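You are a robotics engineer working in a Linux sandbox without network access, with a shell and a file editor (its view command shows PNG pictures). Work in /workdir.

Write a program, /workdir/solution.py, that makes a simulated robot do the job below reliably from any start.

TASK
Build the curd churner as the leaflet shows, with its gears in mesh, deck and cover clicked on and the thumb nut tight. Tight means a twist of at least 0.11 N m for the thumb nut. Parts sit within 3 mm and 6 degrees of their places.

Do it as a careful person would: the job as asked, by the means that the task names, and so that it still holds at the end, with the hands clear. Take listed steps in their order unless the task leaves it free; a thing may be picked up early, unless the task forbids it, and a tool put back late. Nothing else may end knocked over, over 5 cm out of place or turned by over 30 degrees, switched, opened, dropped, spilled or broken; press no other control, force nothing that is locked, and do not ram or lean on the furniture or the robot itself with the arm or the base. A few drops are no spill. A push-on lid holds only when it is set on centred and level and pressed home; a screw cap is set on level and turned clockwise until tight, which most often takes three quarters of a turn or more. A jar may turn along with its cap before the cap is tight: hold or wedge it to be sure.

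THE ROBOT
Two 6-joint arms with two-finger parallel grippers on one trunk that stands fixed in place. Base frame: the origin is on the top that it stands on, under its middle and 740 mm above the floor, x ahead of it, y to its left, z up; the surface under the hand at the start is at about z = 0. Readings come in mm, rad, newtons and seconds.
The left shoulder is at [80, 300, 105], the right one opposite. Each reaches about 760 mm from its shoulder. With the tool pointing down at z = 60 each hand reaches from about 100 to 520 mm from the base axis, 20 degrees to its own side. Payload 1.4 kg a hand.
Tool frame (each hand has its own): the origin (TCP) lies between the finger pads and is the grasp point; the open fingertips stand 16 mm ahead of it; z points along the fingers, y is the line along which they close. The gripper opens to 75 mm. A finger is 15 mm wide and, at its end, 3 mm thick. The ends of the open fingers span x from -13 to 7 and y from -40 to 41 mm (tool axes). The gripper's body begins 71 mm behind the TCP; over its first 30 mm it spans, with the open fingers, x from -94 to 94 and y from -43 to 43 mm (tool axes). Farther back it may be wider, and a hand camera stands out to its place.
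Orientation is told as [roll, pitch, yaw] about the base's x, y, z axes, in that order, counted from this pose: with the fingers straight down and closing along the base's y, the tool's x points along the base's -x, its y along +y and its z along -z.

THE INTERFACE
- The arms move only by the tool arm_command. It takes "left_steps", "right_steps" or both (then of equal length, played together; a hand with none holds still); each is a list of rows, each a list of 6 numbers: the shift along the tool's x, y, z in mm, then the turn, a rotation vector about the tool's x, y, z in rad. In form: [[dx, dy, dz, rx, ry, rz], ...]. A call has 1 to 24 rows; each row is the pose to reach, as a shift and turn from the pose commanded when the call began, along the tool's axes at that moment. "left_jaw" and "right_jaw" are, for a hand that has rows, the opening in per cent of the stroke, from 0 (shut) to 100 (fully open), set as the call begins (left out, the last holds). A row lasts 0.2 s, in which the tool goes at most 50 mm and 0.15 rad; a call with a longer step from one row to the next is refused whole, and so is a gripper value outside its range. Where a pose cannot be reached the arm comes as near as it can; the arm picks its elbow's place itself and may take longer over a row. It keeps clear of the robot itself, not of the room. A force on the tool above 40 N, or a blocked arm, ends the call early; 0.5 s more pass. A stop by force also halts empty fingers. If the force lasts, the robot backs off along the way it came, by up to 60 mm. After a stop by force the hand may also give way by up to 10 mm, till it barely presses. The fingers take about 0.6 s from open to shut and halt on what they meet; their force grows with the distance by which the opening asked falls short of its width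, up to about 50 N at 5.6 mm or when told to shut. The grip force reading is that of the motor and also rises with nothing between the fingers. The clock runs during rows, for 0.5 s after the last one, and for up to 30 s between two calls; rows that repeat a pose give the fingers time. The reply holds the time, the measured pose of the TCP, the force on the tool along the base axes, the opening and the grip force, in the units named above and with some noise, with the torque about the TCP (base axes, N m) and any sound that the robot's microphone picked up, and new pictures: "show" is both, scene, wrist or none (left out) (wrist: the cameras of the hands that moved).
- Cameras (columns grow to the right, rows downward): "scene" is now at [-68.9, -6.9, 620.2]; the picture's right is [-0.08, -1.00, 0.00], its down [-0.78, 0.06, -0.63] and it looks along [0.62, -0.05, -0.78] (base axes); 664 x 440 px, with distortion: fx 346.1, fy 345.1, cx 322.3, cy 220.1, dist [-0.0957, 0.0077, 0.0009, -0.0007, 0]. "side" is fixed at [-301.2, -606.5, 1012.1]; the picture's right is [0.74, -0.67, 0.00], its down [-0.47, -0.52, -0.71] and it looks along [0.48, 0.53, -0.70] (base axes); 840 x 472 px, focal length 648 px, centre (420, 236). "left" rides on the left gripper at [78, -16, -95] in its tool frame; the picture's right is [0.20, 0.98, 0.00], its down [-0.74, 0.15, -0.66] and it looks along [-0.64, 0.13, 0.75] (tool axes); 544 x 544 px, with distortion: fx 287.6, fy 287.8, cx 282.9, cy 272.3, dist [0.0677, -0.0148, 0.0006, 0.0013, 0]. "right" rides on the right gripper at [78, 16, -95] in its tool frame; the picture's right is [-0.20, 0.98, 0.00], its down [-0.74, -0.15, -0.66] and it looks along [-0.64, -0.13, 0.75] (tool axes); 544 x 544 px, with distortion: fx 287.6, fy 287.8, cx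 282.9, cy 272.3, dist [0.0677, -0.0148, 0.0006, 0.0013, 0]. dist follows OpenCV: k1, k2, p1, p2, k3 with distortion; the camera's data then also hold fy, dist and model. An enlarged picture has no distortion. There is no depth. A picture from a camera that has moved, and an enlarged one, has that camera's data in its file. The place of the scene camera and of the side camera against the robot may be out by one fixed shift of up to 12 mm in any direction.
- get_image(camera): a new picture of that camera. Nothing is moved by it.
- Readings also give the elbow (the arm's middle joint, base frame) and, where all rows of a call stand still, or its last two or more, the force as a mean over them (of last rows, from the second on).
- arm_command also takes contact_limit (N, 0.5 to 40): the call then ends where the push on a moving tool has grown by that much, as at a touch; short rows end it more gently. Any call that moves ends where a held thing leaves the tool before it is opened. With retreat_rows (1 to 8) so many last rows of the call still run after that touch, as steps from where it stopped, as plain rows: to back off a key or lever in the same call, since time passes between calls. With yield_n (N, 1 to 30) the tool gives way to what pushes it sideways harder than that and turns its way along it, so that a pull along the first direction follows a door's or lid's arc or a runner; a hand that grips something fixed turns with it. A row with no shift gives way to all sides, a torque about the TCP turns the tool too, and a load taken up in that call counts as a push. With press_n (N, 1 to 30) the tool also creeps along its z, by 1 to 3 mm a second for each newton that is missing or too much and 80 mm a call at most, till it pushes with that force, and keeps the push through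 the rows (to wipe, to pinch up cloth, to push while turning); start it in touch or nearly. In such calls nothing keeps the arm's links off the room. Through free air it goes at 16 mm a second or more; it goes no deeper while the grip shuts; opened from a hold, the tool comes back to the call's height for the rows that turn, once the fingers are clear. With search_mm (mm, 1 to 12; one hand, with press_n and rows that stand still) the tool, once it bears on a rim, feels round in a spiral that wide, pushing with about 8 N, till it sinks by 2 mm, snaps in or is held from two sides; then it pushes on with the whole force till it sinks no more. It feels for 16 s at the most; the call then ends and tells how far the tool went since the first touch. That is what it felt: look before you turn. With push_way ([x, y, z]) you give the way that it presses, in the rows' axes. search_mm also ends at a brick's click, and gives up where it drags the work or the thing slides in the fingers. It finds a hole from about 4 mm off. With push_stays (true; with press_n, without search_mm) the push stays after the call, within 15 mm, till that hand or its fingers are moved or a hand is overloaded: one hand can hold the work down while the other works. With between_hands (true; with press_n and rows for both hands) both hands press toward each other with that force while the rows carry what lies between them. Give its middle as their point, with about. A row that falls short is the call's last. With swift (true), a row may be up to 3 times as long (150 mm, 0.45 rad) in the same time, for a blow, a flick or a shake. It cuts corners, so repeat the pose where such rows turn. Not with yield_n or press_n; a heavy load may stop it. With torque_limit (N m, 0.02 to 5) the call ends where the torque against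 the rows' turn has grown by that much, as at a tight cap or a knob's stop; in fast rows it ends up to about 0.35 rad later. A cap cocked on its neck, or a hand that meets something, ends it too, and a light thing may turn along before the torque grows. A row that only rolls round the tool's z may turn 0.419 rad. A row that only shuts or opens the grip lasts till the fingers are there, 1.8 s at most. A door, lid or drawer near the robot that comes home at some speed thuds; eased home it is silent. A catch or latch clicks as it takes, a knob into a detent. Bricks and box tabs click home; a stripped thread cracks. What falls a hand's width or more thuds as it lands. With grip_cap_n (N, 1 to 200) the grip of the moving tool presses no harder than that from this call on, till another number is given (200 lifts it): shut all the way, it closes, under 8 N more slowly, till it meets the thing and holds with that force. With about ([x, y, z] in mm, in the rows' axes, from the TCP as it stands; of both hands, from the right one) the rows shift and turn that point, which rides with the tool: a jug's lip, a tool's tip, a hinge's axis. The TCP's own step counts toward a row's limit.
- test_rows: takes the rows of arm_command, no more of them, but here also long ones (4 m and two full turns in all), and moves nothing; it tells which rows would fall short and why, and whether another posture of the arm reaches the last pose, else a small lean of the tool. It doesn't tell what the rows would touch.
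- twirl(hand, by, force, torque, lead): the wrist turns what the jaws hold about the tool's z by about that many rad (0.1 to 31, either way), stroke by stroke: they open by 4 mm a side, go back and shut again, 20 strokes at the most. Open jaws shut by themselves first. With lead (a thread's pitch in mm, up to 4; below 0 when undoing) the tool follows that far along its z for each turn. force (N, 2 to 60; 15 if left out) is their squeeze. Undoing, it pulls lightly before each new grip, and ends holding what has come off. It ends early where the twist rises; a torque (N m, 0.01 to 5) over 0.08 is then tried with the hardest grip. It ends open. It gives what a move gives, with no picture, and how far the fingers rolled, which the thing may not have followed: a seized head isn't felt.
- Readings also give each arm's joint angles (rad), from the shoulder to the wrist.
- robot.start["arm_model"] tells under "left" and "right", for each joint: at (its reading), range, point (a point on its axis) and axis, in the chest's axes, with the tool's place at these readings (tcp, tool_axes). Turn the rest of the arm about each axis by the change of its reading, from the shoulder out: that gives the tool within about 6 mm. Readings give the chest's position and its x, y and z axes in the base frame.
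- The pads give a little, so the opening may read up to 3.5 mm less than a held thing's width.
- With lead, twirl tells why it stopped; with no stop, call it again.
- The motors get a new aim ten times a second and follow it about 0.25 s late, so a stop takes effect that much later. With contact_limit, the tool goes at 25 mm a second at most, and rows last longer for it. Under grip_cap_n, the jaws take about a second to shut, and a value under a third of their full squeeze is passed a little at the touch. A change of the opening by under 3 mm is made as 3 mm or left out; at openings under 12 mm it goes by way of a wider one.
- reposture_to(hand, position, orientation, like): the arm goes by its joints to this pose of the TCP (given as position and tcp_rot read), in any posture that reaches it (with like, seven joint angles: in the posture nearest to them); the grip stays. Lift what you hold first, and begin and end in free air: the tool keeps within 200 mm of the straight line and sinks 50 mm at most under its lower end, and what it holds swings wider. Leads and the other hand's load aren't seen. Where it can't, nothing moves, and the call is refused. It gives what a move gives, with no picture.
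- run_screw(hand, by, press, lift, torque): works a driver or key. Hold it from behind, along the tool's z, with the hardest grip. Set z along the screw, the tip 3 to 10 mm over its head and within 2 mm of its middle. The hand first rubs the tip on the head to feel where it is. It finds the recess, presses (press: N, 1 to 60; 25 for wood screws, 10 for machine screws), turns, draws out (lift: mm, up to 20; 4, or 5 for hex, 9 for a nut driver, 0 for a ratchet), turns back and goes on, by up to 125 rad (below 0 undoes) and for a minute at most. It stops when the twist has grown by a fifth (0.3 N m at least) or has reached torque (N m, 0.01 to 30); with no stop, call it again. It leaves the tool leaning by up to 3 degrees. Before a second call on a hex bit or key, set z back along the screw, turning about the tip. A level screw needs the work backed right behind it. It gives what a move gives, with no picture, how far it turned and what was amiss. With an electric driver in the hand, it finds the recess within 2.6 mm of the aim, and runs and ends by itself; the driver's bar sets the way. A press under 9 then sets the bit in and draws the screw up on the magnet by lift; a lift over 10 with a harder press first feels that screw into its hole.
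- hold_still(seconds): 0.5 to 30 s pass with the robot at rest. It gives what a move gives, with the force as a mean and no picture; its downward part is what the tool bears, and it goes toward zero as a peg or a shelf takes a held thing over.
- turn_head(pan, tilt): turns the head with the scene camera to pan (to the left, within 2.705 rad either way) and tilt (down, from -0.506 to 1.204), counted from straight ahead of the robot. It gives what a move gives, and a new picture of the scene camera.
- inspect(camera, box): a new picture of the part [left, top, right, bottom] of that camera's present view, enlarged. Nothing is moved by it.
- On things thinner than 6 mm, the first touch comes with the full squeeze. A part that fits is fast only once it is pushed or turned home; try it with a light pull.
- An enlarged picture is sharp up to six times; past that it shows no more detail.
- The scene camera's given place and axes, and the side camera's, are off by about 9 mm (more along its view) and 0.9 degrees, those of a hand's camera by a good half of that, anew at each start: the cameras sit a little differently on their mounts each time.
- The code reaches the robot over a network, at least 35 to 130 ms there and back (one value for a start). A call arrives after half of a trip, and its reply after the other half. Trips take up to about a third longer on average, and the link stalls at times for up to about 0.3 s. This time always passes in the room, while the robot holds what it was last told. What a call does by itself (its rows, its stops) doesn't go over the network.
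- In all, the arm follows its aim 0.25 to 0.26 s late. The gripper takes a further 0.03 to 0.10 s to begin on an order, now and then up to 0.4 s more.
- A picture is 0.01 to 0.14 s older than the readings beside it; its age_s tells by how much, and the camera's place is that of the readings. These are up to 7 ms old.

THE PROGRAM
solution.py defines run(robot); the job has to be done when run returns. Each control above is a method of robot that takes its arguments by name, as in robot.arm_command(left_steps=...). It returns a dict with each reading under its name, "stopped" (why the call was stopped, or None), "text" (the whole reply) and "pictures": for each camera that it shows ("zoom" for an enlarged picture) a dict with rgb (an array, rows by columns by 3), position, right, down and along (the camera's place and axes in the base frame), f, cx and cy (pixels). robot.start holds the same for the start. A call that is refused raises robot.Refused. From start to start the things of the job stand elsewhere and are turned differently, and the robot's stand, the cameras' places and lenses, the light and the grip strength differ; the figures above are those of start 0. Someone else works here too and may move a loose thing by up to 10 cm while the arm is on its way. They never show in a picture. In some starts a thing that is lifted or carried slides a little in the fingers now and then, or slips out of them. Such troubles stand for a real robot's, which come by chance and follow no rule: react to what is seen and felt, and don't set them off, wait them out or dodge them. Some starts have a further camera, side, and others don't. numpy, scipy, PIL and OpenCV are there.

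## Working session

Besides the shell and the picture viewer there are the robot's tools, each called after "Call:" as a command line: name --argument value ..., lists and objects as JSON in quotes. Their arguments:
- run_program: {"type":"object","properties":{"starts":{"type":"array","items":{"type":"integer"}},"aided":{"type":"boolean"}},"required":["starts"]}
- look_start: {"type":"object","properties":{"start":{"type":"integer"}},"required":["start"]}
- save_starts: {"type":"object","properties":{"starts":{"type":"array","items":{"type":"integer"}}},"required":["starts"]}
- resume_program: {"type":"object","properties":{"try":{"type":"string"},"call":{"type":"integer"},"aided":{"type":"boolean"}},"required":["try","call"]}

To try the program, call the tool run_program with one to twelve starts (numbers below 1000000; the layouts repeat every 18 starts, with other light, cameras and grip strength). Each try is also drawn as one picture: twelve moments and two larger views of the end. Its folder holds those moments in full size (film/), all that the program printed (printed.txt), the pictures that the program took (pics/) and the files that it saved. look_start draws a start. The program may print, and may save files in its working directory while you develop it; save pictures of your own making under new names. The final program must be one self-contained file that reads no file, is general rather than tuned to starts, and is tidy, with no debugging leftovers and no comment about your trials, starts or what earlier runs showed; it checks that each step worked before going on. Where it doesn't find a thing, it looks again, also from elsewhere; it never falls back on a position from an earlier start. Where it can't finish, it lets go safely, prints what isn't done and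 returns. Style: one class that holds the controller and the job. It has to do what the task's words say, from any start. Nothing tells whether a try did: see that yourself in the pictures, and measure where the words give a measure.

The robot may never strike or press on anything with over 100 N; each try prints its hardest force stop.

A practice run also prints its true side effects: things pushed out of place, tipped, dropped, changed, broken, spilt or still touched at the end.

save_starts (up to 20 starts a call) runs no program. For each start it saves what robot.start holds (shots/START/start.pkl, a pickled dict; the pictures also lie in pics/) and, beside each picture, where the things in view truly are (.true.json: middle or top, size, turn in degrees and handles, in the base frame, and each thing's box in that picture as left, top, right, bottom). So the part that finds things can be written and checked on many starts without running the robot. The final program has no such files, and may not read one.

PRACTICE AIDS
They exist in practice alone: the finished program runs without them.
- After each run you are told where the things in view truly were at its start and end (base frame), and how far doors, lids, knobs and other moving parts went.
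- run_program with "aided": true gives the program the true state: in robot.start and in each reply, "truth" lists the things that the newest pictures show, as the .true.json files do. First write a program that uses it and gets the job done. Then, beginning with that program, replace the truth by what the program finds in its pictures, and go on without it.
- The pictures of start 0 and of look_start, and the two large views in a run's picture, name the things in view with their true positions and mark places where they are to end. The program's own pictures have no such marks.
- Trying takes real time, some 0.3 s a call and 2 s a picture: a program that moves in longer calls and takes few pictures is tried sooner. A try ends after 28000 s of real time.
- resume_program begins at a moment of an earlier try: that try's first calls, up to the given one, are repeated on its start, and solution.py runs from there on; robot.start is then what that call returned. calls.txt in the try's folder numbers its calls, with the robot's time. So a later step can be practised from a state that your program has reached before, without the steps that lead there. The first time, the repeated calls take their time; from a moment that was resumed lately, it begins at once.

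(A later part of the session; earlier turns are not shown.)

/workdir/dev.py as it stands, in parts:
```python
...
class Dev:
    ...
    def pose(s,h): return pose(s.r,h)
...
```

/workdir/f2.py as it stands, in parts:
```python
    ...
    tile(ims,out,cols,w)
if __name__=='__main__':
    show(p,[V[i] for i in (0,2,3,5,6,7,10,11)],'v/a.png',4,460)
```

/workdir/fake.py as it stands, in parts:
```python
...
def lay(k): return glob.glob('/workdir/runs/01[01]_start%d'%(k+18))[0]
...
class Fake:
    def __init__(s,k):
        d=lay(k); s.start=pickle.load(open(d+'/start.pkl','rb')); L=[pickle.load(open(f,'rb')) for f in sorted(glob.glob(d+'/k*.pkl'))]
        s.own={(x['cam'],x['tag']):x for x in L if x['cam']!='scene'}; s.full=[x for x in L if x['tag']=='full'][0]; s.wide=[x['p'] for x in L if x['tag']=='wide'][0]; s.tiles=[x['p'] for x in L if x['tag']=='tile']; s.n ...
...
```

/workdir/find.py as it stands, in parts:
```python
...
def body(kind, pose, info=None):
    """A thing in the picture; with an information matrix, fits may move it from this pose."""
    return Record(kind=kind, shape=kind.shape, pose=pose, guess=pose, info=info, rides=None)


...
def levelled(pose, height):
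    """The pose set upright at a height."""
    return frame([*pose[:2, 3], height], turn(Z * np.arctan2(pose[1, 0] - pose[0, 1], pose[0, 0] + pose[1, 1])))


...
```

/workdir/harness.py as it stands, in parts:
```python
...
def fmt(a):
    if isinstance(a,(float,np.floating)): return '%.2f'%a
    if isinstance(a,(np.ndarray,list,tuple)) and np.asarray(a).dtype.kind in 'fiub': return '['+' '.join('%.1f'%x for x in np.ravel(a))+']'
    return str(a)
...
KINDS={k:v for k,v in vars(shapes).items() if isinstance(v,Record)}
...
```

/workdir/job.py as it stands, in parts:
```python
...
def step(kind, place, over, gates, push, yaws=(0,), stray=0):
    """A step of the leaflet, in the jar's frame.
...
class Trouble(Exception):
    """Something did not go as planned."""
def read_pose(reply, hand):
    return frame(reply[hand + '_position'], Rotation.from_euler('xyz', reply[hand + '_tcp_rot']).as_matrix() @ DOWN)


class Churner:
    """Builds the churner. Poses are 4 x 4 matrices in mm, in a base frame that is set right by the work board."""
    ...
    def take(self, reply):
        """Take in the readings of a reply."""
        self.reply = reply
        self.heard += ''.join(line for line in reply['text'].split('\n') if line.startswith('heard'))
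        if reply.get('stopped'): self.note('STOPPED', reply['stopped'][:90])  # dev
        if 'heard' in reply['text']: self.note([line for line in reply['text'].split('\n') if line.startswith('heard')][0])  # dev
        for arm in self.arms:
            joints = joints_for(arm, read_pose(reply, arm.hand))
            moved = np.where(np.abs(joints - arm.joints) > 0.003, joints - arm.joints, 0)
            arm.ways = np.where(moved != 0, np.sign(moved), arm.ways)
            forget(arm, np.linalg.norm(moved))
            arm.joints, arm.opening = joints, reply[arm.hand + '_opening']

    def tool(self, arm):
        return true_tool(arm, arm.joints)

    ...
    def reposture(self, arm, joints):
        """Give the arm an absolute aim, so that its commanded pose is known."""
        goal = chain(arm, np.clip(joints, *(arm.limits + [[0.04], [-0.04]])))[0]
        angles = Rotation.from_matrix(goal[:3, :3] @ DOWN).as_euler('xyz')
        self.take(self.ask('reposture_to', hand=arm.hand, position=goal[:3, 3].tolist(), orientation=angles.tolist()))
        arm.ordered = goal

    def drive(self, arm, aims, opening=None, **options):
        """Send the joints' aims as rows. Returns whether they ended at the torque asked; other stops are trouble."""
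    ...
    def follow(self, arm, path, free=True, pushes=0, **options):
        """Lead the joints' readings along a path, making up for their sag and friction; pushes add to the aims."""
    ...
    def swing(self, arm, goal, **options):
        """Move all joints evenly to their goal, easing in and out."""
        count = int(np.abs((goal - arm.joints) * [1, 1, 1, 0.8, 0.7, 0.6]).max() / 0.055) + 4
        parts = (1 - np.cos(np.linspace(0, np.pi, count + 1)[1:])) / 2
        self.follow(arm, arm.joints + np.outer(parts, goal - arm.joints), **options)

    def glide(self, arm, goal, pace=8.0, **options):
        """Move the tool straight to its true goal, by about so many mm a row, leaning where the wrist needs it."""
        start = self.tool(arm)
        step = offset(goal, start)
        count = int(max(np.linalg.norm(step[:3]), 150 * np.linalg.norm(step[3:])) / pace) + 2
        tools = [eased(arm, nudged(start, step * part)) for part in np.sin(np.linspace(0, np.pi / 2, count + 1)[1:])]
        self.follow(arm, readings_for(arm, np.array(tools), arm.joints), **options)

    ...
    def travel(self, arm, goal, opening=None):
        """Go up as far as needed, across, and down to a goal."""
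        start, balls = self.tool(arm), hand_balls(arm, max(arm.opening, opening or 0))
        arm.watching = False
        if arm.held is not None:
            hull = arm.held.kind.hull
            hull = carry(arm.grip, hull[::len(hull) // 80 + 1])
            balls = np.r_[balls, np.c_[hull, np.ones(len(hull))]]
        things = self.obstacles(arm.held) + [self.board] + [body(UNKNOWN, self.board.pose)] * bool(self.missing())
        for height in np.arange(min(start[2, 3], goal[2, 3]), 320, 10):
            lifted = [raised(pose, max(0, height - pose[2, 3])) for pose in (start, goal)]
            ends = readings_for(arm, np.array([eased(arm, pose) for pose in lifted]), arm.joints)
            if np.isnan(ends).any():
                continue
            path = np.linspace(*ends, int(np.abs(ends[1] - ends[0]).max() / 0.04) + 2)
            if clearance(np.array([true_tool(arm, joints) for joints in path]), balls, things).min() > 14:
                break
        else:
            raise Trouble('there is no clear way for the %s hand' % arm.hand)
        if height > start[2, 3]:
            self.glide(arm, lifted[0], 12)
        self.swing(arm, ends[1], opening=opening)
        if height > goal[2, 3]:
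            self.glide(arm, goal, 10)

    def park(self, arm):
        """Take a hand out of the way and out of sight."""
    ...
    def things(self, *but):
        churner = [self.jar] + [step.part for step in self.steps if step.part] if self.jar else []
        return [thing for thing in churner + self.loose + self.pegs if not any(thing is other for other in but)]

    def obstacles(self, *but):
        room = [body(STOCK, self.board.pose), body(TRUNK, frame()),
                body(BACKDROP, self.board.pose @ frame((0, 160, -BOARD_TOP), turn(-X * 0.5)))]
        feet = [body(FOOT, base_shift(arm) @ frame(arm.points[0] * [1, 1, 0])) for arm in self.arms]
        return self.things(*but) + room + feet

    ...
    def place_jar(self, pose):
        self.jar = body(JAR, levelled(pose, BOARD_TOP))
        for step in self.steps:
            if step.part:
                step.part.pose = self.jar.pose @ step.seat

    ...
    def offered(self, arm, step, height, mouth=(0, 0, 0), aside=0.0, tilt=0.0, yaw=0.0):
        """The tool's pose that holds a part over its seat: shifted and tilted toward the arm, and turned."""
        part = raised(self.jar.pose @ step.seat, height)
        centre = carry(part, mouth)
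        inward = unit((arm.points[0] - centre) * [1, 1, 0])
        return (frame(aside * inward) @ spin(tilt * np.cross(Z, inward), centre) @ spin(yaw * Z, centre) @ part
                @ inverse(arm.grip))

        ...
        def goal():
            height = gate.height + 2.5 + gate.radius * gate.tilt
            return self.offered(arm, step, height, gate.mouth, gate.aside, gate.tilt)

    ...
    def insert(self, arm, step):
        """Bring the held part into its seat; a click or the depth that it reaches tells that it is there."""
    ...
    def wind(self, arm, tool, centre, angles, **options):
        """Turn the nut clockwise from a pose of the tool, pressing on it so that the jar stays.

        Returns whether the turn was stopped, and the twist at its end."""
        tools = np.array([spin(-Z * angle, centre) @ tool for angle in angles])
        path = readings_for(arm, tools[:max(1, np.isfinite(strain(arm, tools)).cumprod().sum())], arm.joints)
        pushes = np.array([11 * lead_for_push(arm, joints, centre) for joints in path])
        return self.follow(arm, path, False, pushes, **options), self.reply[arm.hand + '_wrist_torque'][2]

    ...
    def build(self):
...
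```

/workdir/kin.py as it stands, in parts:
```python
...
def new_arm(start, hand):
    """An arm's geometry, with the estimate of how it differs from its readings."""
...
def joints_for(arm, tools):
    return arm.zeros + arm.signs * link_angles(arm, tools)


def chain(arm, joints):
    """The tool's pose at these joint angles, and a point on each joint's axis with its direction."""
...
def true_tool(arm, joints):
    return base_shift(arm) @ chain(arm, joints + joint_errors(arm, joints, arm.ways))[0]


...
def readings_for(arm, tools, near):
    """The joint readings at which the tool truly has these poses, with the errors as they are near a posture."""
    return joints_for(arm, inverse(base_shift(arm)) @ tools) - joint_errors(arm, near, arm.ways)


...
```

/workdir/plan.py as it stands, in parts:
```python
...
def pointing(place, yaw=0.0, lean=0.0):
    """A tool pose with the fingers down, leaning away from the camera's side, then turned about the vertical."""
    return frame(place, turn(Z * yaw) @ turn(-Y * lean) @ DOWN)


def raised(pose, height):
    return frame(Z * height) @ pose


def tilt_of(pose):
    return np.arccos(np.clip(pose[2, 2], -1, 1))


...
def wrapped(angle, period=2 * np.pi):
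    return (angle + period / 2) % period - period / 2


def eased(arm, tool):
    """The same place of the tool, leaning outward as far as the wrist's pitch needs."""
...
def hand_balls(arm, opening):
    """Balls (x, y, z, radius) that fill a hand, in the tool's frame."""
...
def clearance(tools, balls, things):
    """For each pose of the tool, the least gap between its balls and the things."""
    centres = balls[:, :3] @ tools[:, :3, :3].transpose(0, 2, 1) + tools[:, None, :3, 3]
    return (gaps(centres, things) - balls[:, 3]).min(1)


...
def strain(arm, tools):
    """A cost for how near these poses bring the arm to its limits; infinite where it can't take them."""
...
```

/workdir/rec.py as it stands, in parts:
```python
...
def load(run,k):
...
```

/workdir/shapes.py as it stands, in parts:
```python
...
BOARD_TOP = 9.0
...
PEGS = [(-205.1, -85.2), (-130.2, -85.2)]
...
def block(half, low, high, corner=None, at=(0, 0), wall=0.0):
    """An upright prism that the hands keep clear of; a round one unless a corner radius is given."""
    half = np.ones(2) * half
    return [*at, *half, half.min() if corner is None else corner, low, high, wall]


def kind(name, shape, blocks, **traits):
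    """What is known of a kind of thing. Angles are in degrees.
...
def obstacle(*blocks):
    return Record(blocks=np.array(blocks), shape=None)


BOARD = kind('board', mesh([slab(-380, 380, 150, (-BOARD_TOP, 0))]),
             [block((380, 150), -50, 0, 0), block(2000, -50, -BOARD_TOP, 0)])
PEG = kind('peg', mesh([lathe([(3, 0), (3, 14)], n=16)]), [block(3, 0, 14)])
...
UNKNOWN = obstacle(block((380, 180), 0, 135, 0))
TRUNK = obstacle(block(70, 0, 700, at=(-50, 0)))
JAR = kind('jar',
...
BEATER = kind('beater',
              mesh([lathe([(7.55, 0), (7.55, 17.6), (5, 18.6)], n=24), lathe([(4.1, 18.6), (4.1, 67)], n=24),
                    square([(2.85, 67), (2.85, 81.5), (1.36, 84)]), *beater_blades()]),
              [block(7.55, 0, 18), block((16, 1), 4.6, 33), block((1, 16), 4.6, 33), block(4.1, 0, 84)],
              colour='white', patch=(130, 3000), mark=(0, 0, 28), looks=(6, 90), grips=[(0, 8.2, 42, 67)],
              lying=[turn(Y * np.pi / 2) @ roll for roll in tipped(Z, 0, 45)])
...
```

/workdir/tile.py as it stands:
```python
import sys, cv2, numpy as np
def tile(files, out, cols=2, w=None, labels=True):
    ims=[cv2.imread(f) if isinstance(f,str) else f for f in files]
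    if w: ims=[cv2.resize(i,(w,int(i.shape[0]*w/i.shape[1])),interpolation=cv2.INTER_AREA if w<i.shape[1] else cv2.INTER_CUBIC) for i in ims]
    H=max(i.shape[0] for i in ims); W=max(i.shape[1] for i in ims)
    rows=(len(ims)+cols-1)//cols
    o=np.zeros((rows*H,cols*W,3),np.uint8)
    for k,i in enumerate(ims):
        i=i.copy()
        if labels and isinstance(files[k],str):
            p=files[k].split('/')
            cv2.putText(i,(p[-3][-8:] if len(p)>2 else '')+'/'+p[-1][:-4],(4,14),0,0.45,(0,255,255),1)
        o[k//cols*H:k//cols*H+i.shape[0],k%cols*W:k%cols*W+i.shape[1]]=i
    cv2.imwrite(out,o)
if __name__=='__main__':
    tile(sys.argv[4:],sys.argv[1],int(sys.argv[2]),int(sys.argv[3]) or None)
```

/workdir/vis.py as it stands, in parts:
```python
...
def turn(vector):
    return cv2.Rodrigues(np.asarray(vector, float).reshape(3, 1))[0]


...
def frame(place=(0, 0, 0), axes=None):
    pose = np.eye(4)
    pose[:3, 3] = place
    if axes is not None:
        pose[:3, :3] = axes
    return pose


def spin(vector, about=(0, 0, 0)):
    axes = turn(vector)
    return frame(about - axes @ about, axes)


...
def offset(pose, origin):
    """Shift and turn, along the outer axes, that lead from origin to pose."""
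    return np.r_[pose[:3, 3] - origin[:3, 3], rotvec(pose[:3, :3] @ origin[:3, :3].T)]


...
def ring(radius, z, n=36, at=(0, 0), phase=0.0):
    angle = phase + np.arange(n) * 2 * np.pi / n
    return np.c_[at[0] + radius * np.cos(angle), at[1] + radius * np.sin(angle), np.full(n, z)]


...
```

```bash
cd /workdir && cat > sim.py <<'EOF'
# logic test: exact kinematics with dead band, vision stubbed
import sys,time,pickle
from harness import *
from fake import lay
LAY=pickle.load(open('/workdir/lay.pkl','rb'))
BY={v.name:v for v in KINDS.values() if hasattr(v,'name')}
class Ref(Exception): pass
class Bot:
    Refused=Ref
    def __init__(s,k):
        s.start=pickle.load(open(lay(k)+'/start.pkl','rb')); s.t=0; s.n=0; s.extra=''; s.stop=None; s.tq=0.1
        s.arm={h:new_arm(s.start,h) for h in('left','right')}; s.cmd={h:read_pose(s.start,h) for h in s.arm}
        s.q={h:joints_for(s.arm[h],s.cmd[h]) for h in s.arm}; s.op={h:75 for h in s.arm}; s.width=0; s.trace=lambda h,q:None
    def reply(s):
        r=dict(t=s.t,text=s.extra,stopped=s.stop); s.extra=''; s.stop=None; s.n+=1
        for h,a in s.arm.items():
            T=chain(a,s.q[h])[0]; r[h+'_position']=T[:3,3]; r[h+'_tcp_rot']=Rotation.from_matrix(T[:3,:3]@DOWN).as_euler('xyz'); r[h+'_opening']=s.op[h]; r[h+'_wrist_torque']=[0,0,s.tq]
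        return r
    def go(s,h,T):
        q=joints_for(s.arm[h],T); assert np.isfinite(q).all(); q=s.q[h]+wrapped(q-s.q[h]); s.q[h]=np.clip(s.q[h],q-STICTION,q+STICTION); s.trace(h,s.q[h])
    def reposture_to(s,hand,position,orientation):
        s.cmd[hand]=frame(position,Rotation.from_euler('xyz',orientation).as_matrix()@DOWN); s.go(hand,s.cmd[hand]); s.t+=1; return s.reply()
    def arm_command(s,**k):
        for h in s.arm:
            if h+'_steps' in k:
                rows=np.array(k[h+'_steps']); assert 1<=len(rows)<=24; last=np.eye(4); m=3 if k.get('swift') else 1
                if h+'_jaw' in k: s.op[h]=k[h+'_jaw']*.75 or s.width-1.5
                for r in rows:
                    P=frame(r[:3],turn(r[3:])); d=offset(P,last); last=P
                    if np.linalg.norm(d[:3])>50*m or np.linalg.norm(d[3:])>.15*m: raise Ref('long row')
                    s.go(h,s.cmd[h]@P)
                s.cmd[h]=s.cmd[h]@last; s.t+=.2*len(rows)+.6
        return s.reply()
class Sim(Churner):
    verbose=False
    def note(s,*a):
        if a[0] in('STEP','SETDOWN','TROUBLE') or s.verbose: s.log.append('t%.0f '%s.robot.t+' '.join(fmt(x) for x in a))
    def snap(s): pass
    def show(s,*a): pass
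    def setup(s,k,things=None):
        s.log=[]; B,L=LAY[k]; s.board=body(BOARD,B); s.pegs=[body(PEG,B@frame((*p,0))) for p in PEGS]
        s.place_jar(L[0][1]); s.loose=[body(BY[n],p) for n,p in L[1:]]
        for arm in s.arms:
            s.reposture(arm,joints_for(arm,pointing([-20,600*arm.side,230],1.83*arm.side,0.45)))
        s.phase=''; s.worst={}
    def look(s,arms,thing,parts=(),reach=8): s.robot.t+=2.5
    def check_grip(s,arm): s.robot.t+=1
    def check_seat(s,arm,step): s.robot.t+=5; return 0
    def take_stock(s,step=None):
        for t in s.loose:
            if .1<tilt_of(t.pose)<=np.radians(t.kind.drop)+.02 and not any(t is a.held for a in s.arms) and t is s.dropped: t.pose=levelled(t.pose,BOARD_TOP)
        for arm in s.arms: s.park(arm)
        s.robot.t+=10
    dropped=None
    def set_down(s,arm): s.dropped=arm.held; Churner.set_down(s,arm)
    def plan(s,*a,**k):
        t=time.time(); p=Churner.plan(s,*a,**k); s.robot.width=p.width; s.cpu+=time.time()-t; return p
    cpu=0
    def press(s,arm,force,point): s.robot.extra='heard: snap'*(force>10); s.drive(arm,[joints_for(arm,arm.ordered)]*10)
    def enter(s,arm,step,gate):
        Churner.enter(s,arm,step,gate)
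        if gate is step.gates[-1] or step.kind is BEATER: s.glide(arm,s.offered(arm,step,0))
    def wind(s,arm,tool,centre,angles,**o):
        n=s.steps[-1]; s.robot.tq=0.5 if n.seat[2,3]<=120.001 else .1
        s.robot.width=26.1
        tools=np.array([spin(-Z*angle,centre)@tool for angle in angles]); path=readings_for(arm,tools[:max(1,np.isfinite(strain(arm,tools)).cumprod().sum())],arm.joints)
        return s.follow(arm,path,False,**o),s.robot.tq
if __name__=='__main__':
  for k in ([int(a) for a in sys.argv[1:]] or range(18)):
    s=Sim(Bot(k)); s.setup(k); t=time.time()
    try: s.build()
    except Exception: print(traceback.format_exc()[-900:])
    seq=[l.split(' ',1)[1] for l in s.log]; seq=[x for i,x in enumerate(seq) if not(i and x.split()[:4]==seq[i-1].split()[:4] and x.startswith('STEP'))]
    print(k,'t%.0f calls %d cpu %.0f/%.0f'%(s.robot.t,s.robot.n,s.cpu,time.time()-t),' | '.join(x.replace('STEP ','').replace('True ','').replace('left','L').replace('right','R') for x in seq),flush=True)
EOF
time python sim.py 0 2 2>&1 | tail -30
```

```text
The churner is built and its thumb nut is tight.
0 t813 calls 265 cpu 2/7 beater L 2.81 8.20 15.00 | deck L 3.52 7.90 15.00 | small gear L 3.66 15 15.00 | big gear R 4.09 18 20.00 | cover R 5.16 29 20.00 | crank L 5.85 24.00 15.00 | thumb nut R 4.02 26 20.00
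m in self.arms if arm.held), None) or self.fetch(step)
                                                                ~~~~~~~~~~^^^^^^
  File "/workdir/job.py", line 583, in fetch
    plan = self.plan([thing for thing in self.loose if thing.kind is step.kind], step)
  File "/workdir/sim.py", line 57, in plan
    t=time.time(); p=Churner.plan(s,*a,**k); s.robot.width=p.width; s.cpu+=time.time()-t; return p
                     ~~~~~~~~~~~~^^^^^^^^^^
  File "/workdir/job.py", line 563, in plan
    self.best_carry(thing, grips_of(thing, False), *self.restings(thing), 30, last)
                                                    ~~~~~~~~~~~~~^^^^^^^
  File "/workdir/job.py", line 525, in restings
    leans += [(tilt - 1.3, 20)] * (tilt > 2.3) + [(tilt, 40)] * (0.8 < tilt < 2.6)
             ~~~~~~~~~~~~~~~~~~~^~~~~~~~~~~~~~
TypeError: can't multiply sequence by non-int of type 'numpy.bool'

2 t66 calls 24 cpu 0/1 beater L 2.38 8.20 15.00
real	0m8.982s
user	0m8.914s
sys	0m0.161s
```

```bash
cd /workdir && python - <<'EOF'
import re
s=open('job.py').read()
s=s.replace("""        leans += [(tilt - 1.3, 20)] * (tilt > 2.3) + [(tilt, 40)] * (0.8 < tilt < 2.6)
""","""        if tilt > 2.3:
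            leans.append((tilt - 1.3, 20))
        if 0.8 < tilt < 2.6:
            leans.append((tilt, 40))
""")
open('job.py','w').write(s)
s=open('sim.py').read()
s=s.replace("seq=[x for i,x in enumerate(seq) if not(i and x.split()[:4]==seq[i-1].split()[:4] and x.startswith('STEP'))]","seq=[re.sub(r'\\.00|(?<=\\.\\d)\\d','',x) for x in seq]").replace("import sys,time,pickle","import sys,time,pickle,re")
open('sim.py','w').write(s)
EOF
grep -n "\] \* (\|\] \* bool\|\] \* other\|\] \* (not" job.py find.py plan.py; time python sim.py 2>&1 | grep -v "is built" | sed 's/small gear/sg/g; s/big gear/bg/g; s/thumb nut/nut/g; s/beater/be/g' | cut -c1-420
```

```text
job.py:176:        things = self.obstacles(arm.held) + [self.board] + [body(UNKNOWN, self.board.pose)] * bool(self.missing())
job.py:478:        self.look([arm] + [other] * other.watching, whole, parts)
job.py:872:            undone = [step.kind.name for step in self.steps if not step.part] + ['tightening the nut'] * (not self.tight)
find.py:159:    spots = np.concatenate([pixels for pixels, _ in edges] + [view.size[None] / 2] * (not len(edges[0][0])))
0 t813 calls 265 cpu 2/8 be L 2.8 8.2 15 | be L 2.3 8.2 10 | deck L 3.5 7.9 15 | sg L 3.6 15 15 | sg L 4.4 15 15 | bg R 4.0 18 20 | cover R 5.1 29 20 | crank L 5.8 24 15 | nut R 4.0 26 20
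1 t790 calls 266 cpu 9/15 be L 3.3 8.2 20 | be L 2.7 8.2 15 | deck R False 5.2 7.9 12 | SETDOWN [337.1 -331.5 9.0] 0 | deck R 3.5 7.9 20 | sg R 4.5 15 15 | sg R 4.4 15 15 | bg R 3.9 18 20 | cover R 5.2 29 20 | crank R 5.7 18.6 15 | nut R 3.4 26 15
2 t983 calls 322 cpu 3/10 be L 2.3 8.2 15 | be L False 51.4 8.2 126 | SETDOWN [345.9 -62.5 22.0] 91.9 | be R False 7.1 8.2 60 | SETDOWN [278.2 -150.7 9.0] 0 | be L 3.9 8.2 15 | deck L 2.3 7.9 15 | sg L 5.7 15 20 | sg R 6.2 15 20 | bg L 3.0 18 15 | cover L 6 29 20 | crank L 5.7 24 20 | nut R 5.0 26 25
3 t912 calls 306 cpu 4/11 be L False 6.1 8.2 60 | SETDOWN [415.5 308.3 9.0] 0 | be L 3.4 8.2 15 | be L False 51.7 8.2 108 | SETDOWN [376.1 131.6 24.9] 89.1 | be L False 5.7 8.2 60 | SETDOWN [415.5 308.3 9.0] 0 | be L 2.7 8.2 15 | deck L 4.7 7.9 20 | sg R 4.4 15 15 | sg R 4.5 15 32 | bg R 3.1 18 20 | cover R 4.2 29 15 | crank L 8.1 18.6 32 | nut R 2.9 26 15
Trying again: there is no clear way for the right hand.
Trying again: there is no clear way for the right hand.
Trying again: there is no clear way for the right hand.
Trying again: there is no clear way for the right hand.
Trying again: there is no clear way for the right hand.
Trying again: there is no clear way for the right hand.
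Trying again: there is no clear way for the right hand.
Trying again: there is no clear way for the right hand.
Trying again: there is no clear way for the right hand.
Giving up: the be could not be fitted. Not done: be, deck, sg, sg, bg, cover, crank, nut, tightening the nut.
4 t221 calls 58 cpu 5/16 be L False 6.1 8.2 60 | SETDOWN [305.1 368.6 9.0] 0 | be L 2.1 8.2 10 | be R False 6.2 8.2 60 | TROUBLE there is no clear way for the R hand | be R False 6.2 8.2 60 | TROUBLE there is no clear way for the R hand | be R False 6.2 8.2 60 | TROUBLE there is no clear way for the R hand | be R False 6.2 8.2 60 | TROUBLE there is no clear way for the R hand | be R False 6.2 8.2 60 | TROUBLE there i
5 t788 calls 263 cpu 5/11 be L 4.5 8.2 20 | be L 3.1 8.2 15 | deck R False 5.5 7.9 12 | SETDOWN [290.9 -161.9 9.0] 0 | deck R 3.5 7.9 15 | sg R 4.2 15 15 | sg R 3.8 15 15 | bg R 3.3 18 20 | cover R 5.7 29 20 | crank R 5.4 18.6 15 | nut R 3.7 26 15
6 t782 calls 258 cpu 2/7 be L 3.2 8.2 15 | be L 3.2 8.2 15 | deck L 4.3 7.9 20 | sg R 4.3 15 15 | sg R 5.2 15 20 | bg R 3.5 18 20 | cover R 5.2 29 20 | crank L 6.2 24 20 | nut R 3.4 26 15
7 t854 calls 282 cpu 3/9 be L 3.3 8.2 15 | be R False 5.9 8.2 60 | SETDOWN [354.8 -328.0 9.0] 0 | be R 3.1 8.2 20 | deck L 3.5 7.9 20 | sg R 4.2 15 15 | sg R 3.8 15 15 | bg R 3.2 18 20 | cover R 5.0 29 20 | crank L 7.4 18.6 25 | nut R 3.2 26 15
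8 t798 calls 268 cpu 2/7 be L 3.0 8.2 15 | be L 2.1 8.2 10 | deck L 2.4 7.9 15 | sg L 3 15 10 | sg L 3.0 15 15 | bg R 4.9 18 25 | cover R 6.1 29 25 | crank L 5.1 18.6 15 | nut R 5.0 26 25
9 t844 calls 288 cpu 5/11 be L 3.1 8.2 15 | be L 2.1 8.2 10 | deck L 2.1 7.9 15 | sg L 3.0 15 10 | sg L 4.0 15 10 | bg R 5.1 18 25 | cover R 6.3 29 25 | crank L 5.0 18.6 20 | nut R False 4.9 26 48 | SETDOWN [317.2 -198.2 9.0] 0 | nut R 4.9 26 25
10 t891 calls 298 cpu 3/9 be L 2.8 8.2 15 | be R False 8.4 8.2 60 | SETDOWN [307.7 -200.5 9.0] 0 | be R 5.0 8.2 20 | deck L 2.4 7.9 15 | sg L 3.6 15 25 | sg L 3.7 15 25 | bg L 4.5 18 15 | cover L 5.0 29 15 | crank L 4.7 18.6 20 | nut R 4.6 26 20
11 t821 calls 276 cpu 2/8 be L 2.4 8.2 15 | be L 2.1 8.2 10 | deck L 2.3 7.9 15 | sg L 3.6 15 10 | sg L 5.8 15 20 | bg L 3.0 18 15 | cover L 5.6 29 15 | crank L 5.1 18.6 20 | nut R 4.7 26 20
12 t878 calls 284 cpu 4/9 be L 2.5 8.2 15 | be L 2.8 8.2 10 | deck L 4.0 7.9 15 | sg L 4.5 15 10 | sg R 4.9 15 15 | bg R 3.8 18 20 | cover R 5.8 29 25 | crank L False 8.0 18.6 66 | SETDOWN [332.7 387.4 12.1] 15 | crank L 5.3 18.6 20 | nut R 3.7 26 20
13 t780 calls 258 cpu 2/7 be R 3.5 8.2 20 | be L 2.8 8.2 15 | deck L 3.9 7.9 20 | sg R 4.0 15 15 | sg R 4.2 15 10 | bg R 3.4 18 25 | cover R 4.2 29 15 | crank R 6.7 18.6 20 | nut R 3.0 26 15
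14 t982 calls 336 cpu 8/15 be L 2.4 8.2 15 | be L False 46.5 8.2 90 | SETDOWN [396.9 391.5 21.3] 90.4 | be L False 5.7 8.2 48 | SETDOWN [359.4 378.1 9.0] 0 | be L 2.1 8.2 10 | deck L 2.0 7.9 10 | sg L 3.5 15 15 | sg L 5.1 15 15 | bg L 5.0 18 20 | cover L False 5.6 29 0 | SETDOWN [379.4 378.2 9.0] 0 | cover L 3.8 29 15 | crank L 5.0 18.6 20 | nut R 6.0 26 25
15 t937 calls 306 cpu 4/10 be L 3.4 8.2 20 | be L False 52.8 8.2 120 | SETDOWN [397.8 337.4 24.9] 89.6 | be L False 44.8 8.2 90 | SETDOWN [428.6 297.8 24.9] 89.6 | be L False 6.2 8.2 48 | SETDOWN [388.7 297.0 9.0] 0 | be L 2.7 8.2 15 | deck L 3.4 7.9 20 | sg L 4.2 15 15 | sg R 4.0 15 15 | bg R 3.3 18 20 | cover R 6.2 29 20 | crank L 6.6 24 20 | nut R 3.6 26 20
16 t800 calls 273 cpu 2/7 be L 2.3 8.2 15 | be L 2.1 8.2 10 | deck L 2.4 7.9 15 | sg L 2.9 15 10 | sg L 3.6 15 5 | bg L 5.1 18 20 | cover L 5.6 29 15 | crank L 5.5 24 20 | nut R 4.9 26 25
Trying again: there is no clear way for the left hand.
17 t862 calls 277 cpu 13/20 be L 2.1 8.2 10 | be L 2.0 8.2 10 | deck L 2.8 7.9 15 | sg L 3.4 15 10 | TROUBLE there is no clear way for the L hand | sg L 3.9 15 32 | bg R 3.3 18 20 | cover R False 3.7 29 0 | SETDOWN [299.3 -160.3 9.0] 0 | cover R 5.4 29 20 | crank R 8.3 18.6 25 | nut R 3 26 15
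real	3m10.998s
user	3m7.896s
sys	0m1.455s
```

```bash
cd /workdir && cat > d1.py <<'EOF'
from sim import *
class D(Sim):
    def travel(s,arm,goal,opening=None):
        try: Sim.travel(s,arm,goal,opening)
        except Trouble:
            start=s.tool(arm); print('start',start[:3,3],start[:3,2],'goal',goal[:3,3],goal[:3,2],goal[:3,0],'held',arm.held and arm.held.kind.name)
            balls=hand_balls(arm,max(arm.opening,opening or 0)); things=s.obstacles(arm.held)+[s.board]
            for h in np.arange(min(start[2,3],goal[2,3]),320,30):
                lifted=[raised(p,max(0,h-p[2,3])) for p in (start,goal)]
                ends=readings_for(arm,np.array([eased(arm,p) for p in lifted]),arm.joints)
                if np.isnan(ends).any(): print(h,ends*10); continue
                path=np.linspace(*ends,30); T=np.array([true_tool(arm,j) for j in path]); c=[clearance(T,balls,[t]) for t in things]; i=np.argmin([x.min() for x in c])
                print('%.0f'%h,ends[1]*10,getattr(things[i].kind,'name',i-len(things)),'%.0f'%c[i].min(),c[i].argmin())
            raise SystemExit
k=int(sys.argv[1]); s=D(Bot(k)); s.setup(k); print(s.arms[0].limits*10); s.build()
EOF
python d1.py 4; python d1.py 17
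```

```text
[[-25.8 -15.4   0.3 -15.4   0.3 -20.6]
 [ 30.2  20.6  30.5  15.4  31.1  20.6]]
start [ 294.4 -181.9  169. ] [ 0.   0.4 -0.9] goal [76.7 95.1 56.8] [ 0.5 -0.1 -0.9] [-0.9  0.1 -0.5] held None
57 [16.4  5.6 13.7 13.2 20.7 18.2] -5 -4 24
87 [16.4  5.5 12.7 14.4 20.7 18.2] -5 -5 24
117 [16.4  4.7 12.7 14.4 20.8 18.2] -5 -9 24
147 [16.4  3.9 12.8 14.2 20.9 18.3] -5 -16 29
177 [16.5  2.9 13.1 13.7 21.  18.3] -5 -29 29
207 [16.6  2.  13.3 13.3 21.2 18.3] -5 -39 29
237 [16.7  0.7 14.3 12.  21.4 18.4] -5 -47 29
267 [16.7  0.7 13.3 12.5 21.5 18.4] -5 -47 29
297 [16.6  4.6  5.6 18.3 21.2 18.3] -5 -40 29
[[-25.8 -15.4   0.3 -15.4   0.3 -20.6]
 [ 30.2  20.6  30.5  15.4  31.1  20.6]]
start [153.6 -36.4  45.1] [ 0.1 -0.1 -1. ] goal [305.6  61.  136.7] [ 0.1 -0.1 -1. ] [-0.8  0.5 -0.2] held small gear
45 [ 7.7  2.9 14.3 12.6 16.1  1.7] deck -7 15
75 [ 7.7  2.9 14.3 12.6 16.1  1.7] deck -5 21
105 [ 7.7  2.9 14.3 12.6 16.1  1.7] deck -6 21
135 [ 7.7  2.9 14.3 12.6 16.1  1.7] deck -5 24
165 [ 7.7  3.1 12.9 13.8 16.1  1.7] deck 11 24
195 [ 7.7  2.9 11.9 14.5 16.   1.7] -5 13 0
225 [ 7.7  2.2 11.6 14.3 16.   1.7] -5 12 0
255 [ 7.6  1.  12.2 13.3 16.   1.7] -5 11 0
285 [ 7.6  0.3 12.  12.9 16.   1.7] -5 11 0
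315 [ 7.6 -0.3 11.9 12.4 16.   1.7] -5 12 0
```

```bash
cd /workdir && ls shots/*/pics/*side.png | head -20; python tile.py v/a.png 2 840 start0/pics/000_side.png $(ls shots/4/pics/*scene.png)
```

```text
shots/0/pics/000_side.png
shots/1/pics/000_side.png
shots/10/pics/000_side.png
shots/11/pics/000_side.png
shots/12/pics/000_side.png
shots/13/pics/000_side.png
shots/14/pics/000_side.png
shots/15/pics/000_side.png
shots/16/pics/000_side.png
shots/17/pics/000_side.png
shots/2/pics/000_side.png
shots/3/pics/000_side.png
shots/4/pics/000_side.png
shots/5/pics/000_side.png
shots/6/pics/000_side.png
shots/7/pics/000_side.png
shots/8/pics/000_side.png
shots/9/pics/000_side.png
```

View /workdir/v/a.png

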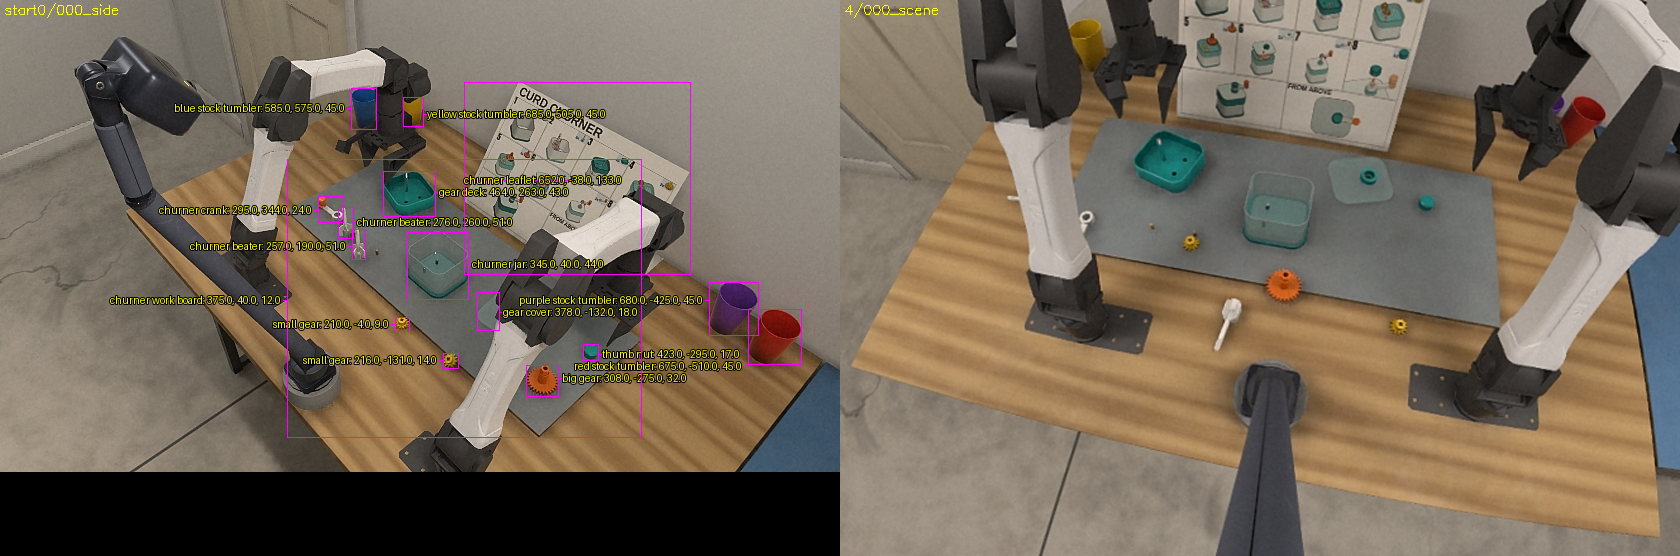

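```bash
cd /workdir && cat > d2.py <<'EOF'
from harness import *
import json
S=pickle.load(open('shots/4/start.pkl','rb'))
ims=[]
for cam in('scene','side'):
    p=S['pictures'][cam]; im=p['rgb'][...,::-1].copy(); R=np.array([p['right'],p['down'],p['along']]); K=np.array([[p['f'],0,p['cx']],[0,p.get('fy',p['f']),p['cy']],[0,0,1]])
    def pr(P): return cv2.projectPoints((np.array(P,float)-p['position'])@R.T,np.zeros(3),np.zeros(3),K,np.array(p.get('dist',np.zeros(5)),float))[0][:,0]
    im=cv2.resize(im,None,fx=2,fy=2)
    for c,r,z in(((0,0),55,0),((0,0),55,30),((0,0),35,80),((-30,0),30,140),((-90,0),30,250)):
        cv2.polylines(im,[np.int32(2*pr(ring(r,z,at=c)))],True,(0,255,0),1)
    u=np.int32(2*pr([[0,0,60]])[0]); ims.append(im[max(u[1]-300,0):u[1]+200,u[0]-300:u[0]+250])
from tile import tile
tile(ims,'v/a.png',2,None)
EOF
python d2.py
```

```text
(no output)
```

View /workdir/v/a.png

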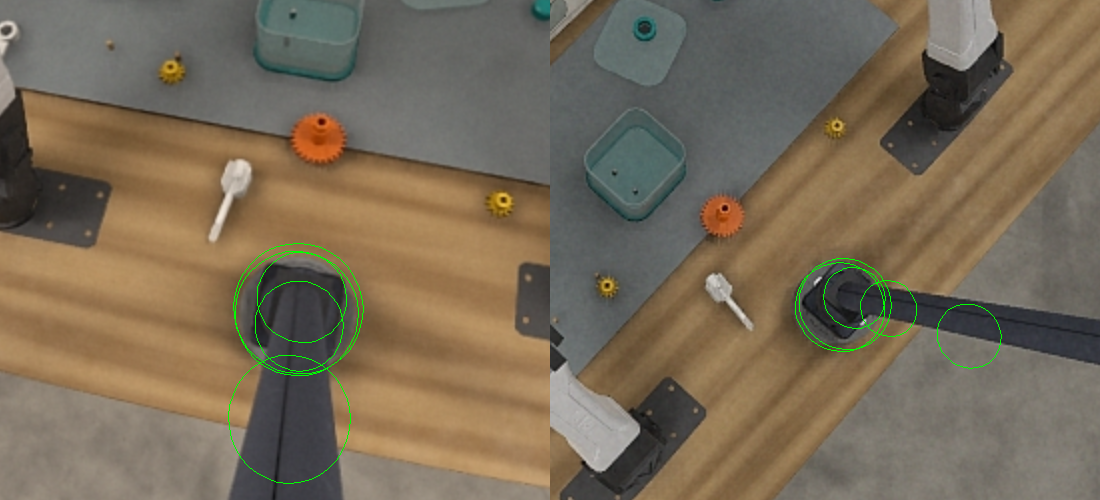

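```bash
cd /workdir && python - <<'EOF'
s=open('shapes.py').read()
s=s.replace("TRUNK = obstacle(block(70, 0, 700, at=(-50, 0)))","TRUNK = obstacle(block(56, 0, 45), block(46, 0, 110), block(38, 110, 220, at=(-12, 0)),\n                 block(45, 220, 700, at=(-40, 0)))")
open('shapes.py','w').write(s)
s=open('job.py').read()
old=s[s.index("        for height in np.arange(min(start[2, 3], goal[2, 3]), 320, 10):"):s.index("        if height > start[2, 3]:")]
new="""        ways = [(3,)]
        for height in np.arange(min(start[2, 3], goal[2, 3]), 320, 10):
            lifted = [raised(pose, max(0, height - pose[2, 3])) for pose in (start, goal)]
            ends = readings_for(arm, np.array([eased(arm, pose) for pose in lifted]), arm.joints)
            if np.isfinite(ends).all():
                path = np.linspace(*ends, int(np.abs(ends[1] - ends[0]).max() / 0.04) + 2)
                gap = clearance(np.array([true_tool(arm, joints) for joints in path]), balls, things).min()
                ways.append((gap - height / 1000, height, lifted[0], ends[1]))
                if gap > 14:
                    break
        if max(ways) is ways[0]:
            raise Trouble('there is no clear way for the %s hand' % arm.hand)
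        _, height, lifted, end = max(ways)
"""
s=s.replace(old,new).replace("""            self.glide(arm, lifted[0], 12)
        self.swing(arm, ends[1], opening=opening)""","""            self.glide(arm, lifted, 12)
        self.swing(arm, end, opening=opening)""")
open('job.py','w').write(s)
EOF
python sim.py 4 17 2>&1 | grep -v "is built" | sed 's/small gear/sg/g; s/big gear/bg/g; s/thumb nut/nut/g; s/beater/be/g' | cut -c1-420
cat > solution.py <<'EOF'
import sys; sys.path.insert(0,'/workdir')
from harness import *
def run(robot): go(robot)
EOF
```

```text
4 t915 calls 299 cpu 5/12 be R False 5.7 8.2 60 | SETDOWN [263.7 -131.3 9.0] 0 | be L 3.4 8.2 15 | be L False 6.1 8.2 60 | SETDOWN [305.1 368.6 9.0] 0 | be L 2.0 8.2 10 | deck L 2.2 7.9 10 | sg L 3.1 15 5 | sg L 4.1 15 10 | bg L 2.5 18 15 | cover R 4.6 29 20 | crank L 6.1 24 20 | nut R 3.2 26 15
17 t832 calls 271 cpu 16/23 be L 2.1 8.2 10 | be L 2.0 8.2 10 | deck L 2.8 7.9 15 | sg L 3.7 15 10 | sg L 3.9 15 32 | bg R 3.3 18 20 | cover R False 3.7 29 0 | SETDOWN [299.3 -160.3 9.0] 0 | cover R 5.4 29 20 | crank R 8.3 18.6 25 | nut R 3 26 15
```

Call:
run_program --starts '[36,43]'

```text
start 36: the program ran to its end; ended at 1454 s after 960 calls; force stops 0; side effects: none; picture: runs/031_start36/film.png
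truly, at the start (base frame, mm): churner beater middle [257.0, 190.0, 51.0], turned 103.0 degrees; small gear middle [216.0, -131.0, 14.0], turned -146.0 degrees; churner beater middle [276.0, 260.0, 51.0], turned 71.0 degrees; small gear middle [210.0, -4.0, 9.0], turned -151.0 degrees; big gear middle [308.0, -275.0, 32.0], turned -134.0 degrees; churner crank middle [295.0, 344.0, 24.0], turned 93.0 degrees; gear deck middle [464.0, 263.0, 43.0], turned 75.0 degrees; gear cover middle [378.0, -132.0, 18.0], turned -174.0 degrees; thumb nut middle [423.0, -295.0, 17.0], turned -177.0 degrees; churner jar middle [345.0, 40.0, 44.0], turned -90.0 degrees; churner work board middle [375.0, 40.0, 12.0], turned -90.0 degrees; purple stock tumbler middle [680.0, -425.0, 45.0], turned 90.0 degrees; blue stock tumbler middle [585.0, 575.0, 45.0], turned 90.0 degrees; churner leaflet middle [652.0, -38.0, 133.0], turned -90.0 degrees; red stock tumbler middle [675.0, -510.0, 45.0], turned 90.0 degrees; yellow stock tumbler middle [685.0, 505.0, 45.0], turned 90.0 degrees
truly, at the end (base frame, mm): churner beater middle [363.0, 60.0, 58.0], turned 42.0 degrees; small gear middle [327.0, 60.0, 92.0], turned -80.0 degrees; churner beater middle [327.0, 60.0, 58.0], turned 13.0 degrees; small gear middle [363.0, 60.0, 92.0], turned -136.0 degrees; big gear middle [345.0, 26.0, 106.0], turned -87.0 degrees; churner crank middle [295.0, 344.0, 24.0], turned 93.0 degrees; gear deck middle [345.0, 40.0, 107.0], turned -90.0 degrees; gear cover middle [275.0, -120.0, 18.0], turned -113.0 degrees; thumb nut middle [423.0, -295.0, 17.0], turned -177.0 degrees
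Trying again: stopped in row 5 (left hand): the held thing left the tool; the commanded pose is now the measured one.
Trying again: the deck is not where it was.
Trying again: the cover does not go in.
Trying again: the cover does not go in.
Trying again: the cover does not go in.
Trying again: the cover does not go in.
Trying again: the jar is not where it was.
Trying again: the cover does not go in.
Giving up: the cover could not be fitted. Not done: cover, crank, thumb nut, tightening the nut.
calls 960 real 2999

start 43: the program ran to its end; ended at 1003 s after 658 calls; force stops 0; side effects: none; picture: runs/031_start43/film.png
truly, at the start (base frame, mm): churner beater middle [154.0, 70.0, 12.0], turned -93.0 degrees; small gear middle [195.0, -157.0, 9.0], turned 101.0 degrees; churner beater middle [303.0, 313.0, 51.0], turned -120.0 degrees; small gear middle [242.0, -328.0, 18.0], turned 106.0 degrees; big gear middle [185.0, -73.0, 23.0], turned -42.0 degrees; churner crank middle [192.0, 222.0, 15.0], turned 54.0 degrees; gear deck middle [425.0, 160.0, 43.0], turned -90.0 degrees; gear cover middle [408.0, -174.0, 18.0], turned 29.0 degrees; thumb nut middle [459.0, -304.0, 17.0], turned -56.0 degrees; churner jar middle [345.0, -10.0, 44.0], turned -90.0 degrees; blue stock tumbler middle [585.0, 525.0, 45.0], turned 90.0 degrees; churner work board middle [375.0, -10.0, 12.0], turned -90.0 degrees; yellow stock tumbler middle [685.0, 455.0, 45.0], turned 90.0 degrees; purple stock tumbler middle [680.0, -475.0, 45.0], turned 90.0 degrees; green stock tumbler middle [670.0, 540.0, 45.0], turned 90.0 degrees; churner leaflet middle [646.0, 4.0, 133.0], turned -92.0 degrees
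truly, at the end (base frame, mm): churner beater middle [327.0, 9.0, 58.0], turned -79.0 degrees; small gear middle [195.0, -157.0, 9.0], turned 101.0 degrees; churner beater middle [363.0, 10.0, 58.0], turned 169.0 degrees; small gear middle [242.0, -328.0, 18.0], turned 106.0 degrees; big gear middle [185.0, -73.0, 23.0], turned -42.0 degrees; churner crank middle [192.0, 222.0, 15.0], turned 54.0 degrees; gear deck middle [333.0, 309.0, 43.0], turned 150.0 degrees; gear cover middle [408.0, -174.0, 18.0], turned 29.0 degrees; thumb nut middle [459.0, -304.0, 17.0], turned -56.0 degrees
Trying again: the deck does not go in.
Trying again: the deck cannot be put in place as it is held.
Trying again: the deck does not go in.
Trying again: the deck does not go in.
Trying again: the deck does not go in.
Trying again: the deck does not go in.
Giving up: the deck could not be fitted. Not done: deck, small gear, small gear, big gear, cover, crank, thumb nut, tightening the nut.
calls 658 real 1381
```

```bash
ls /workdir/runs | tail -3
```

```text
030_start0
031_start36
031_start43
```

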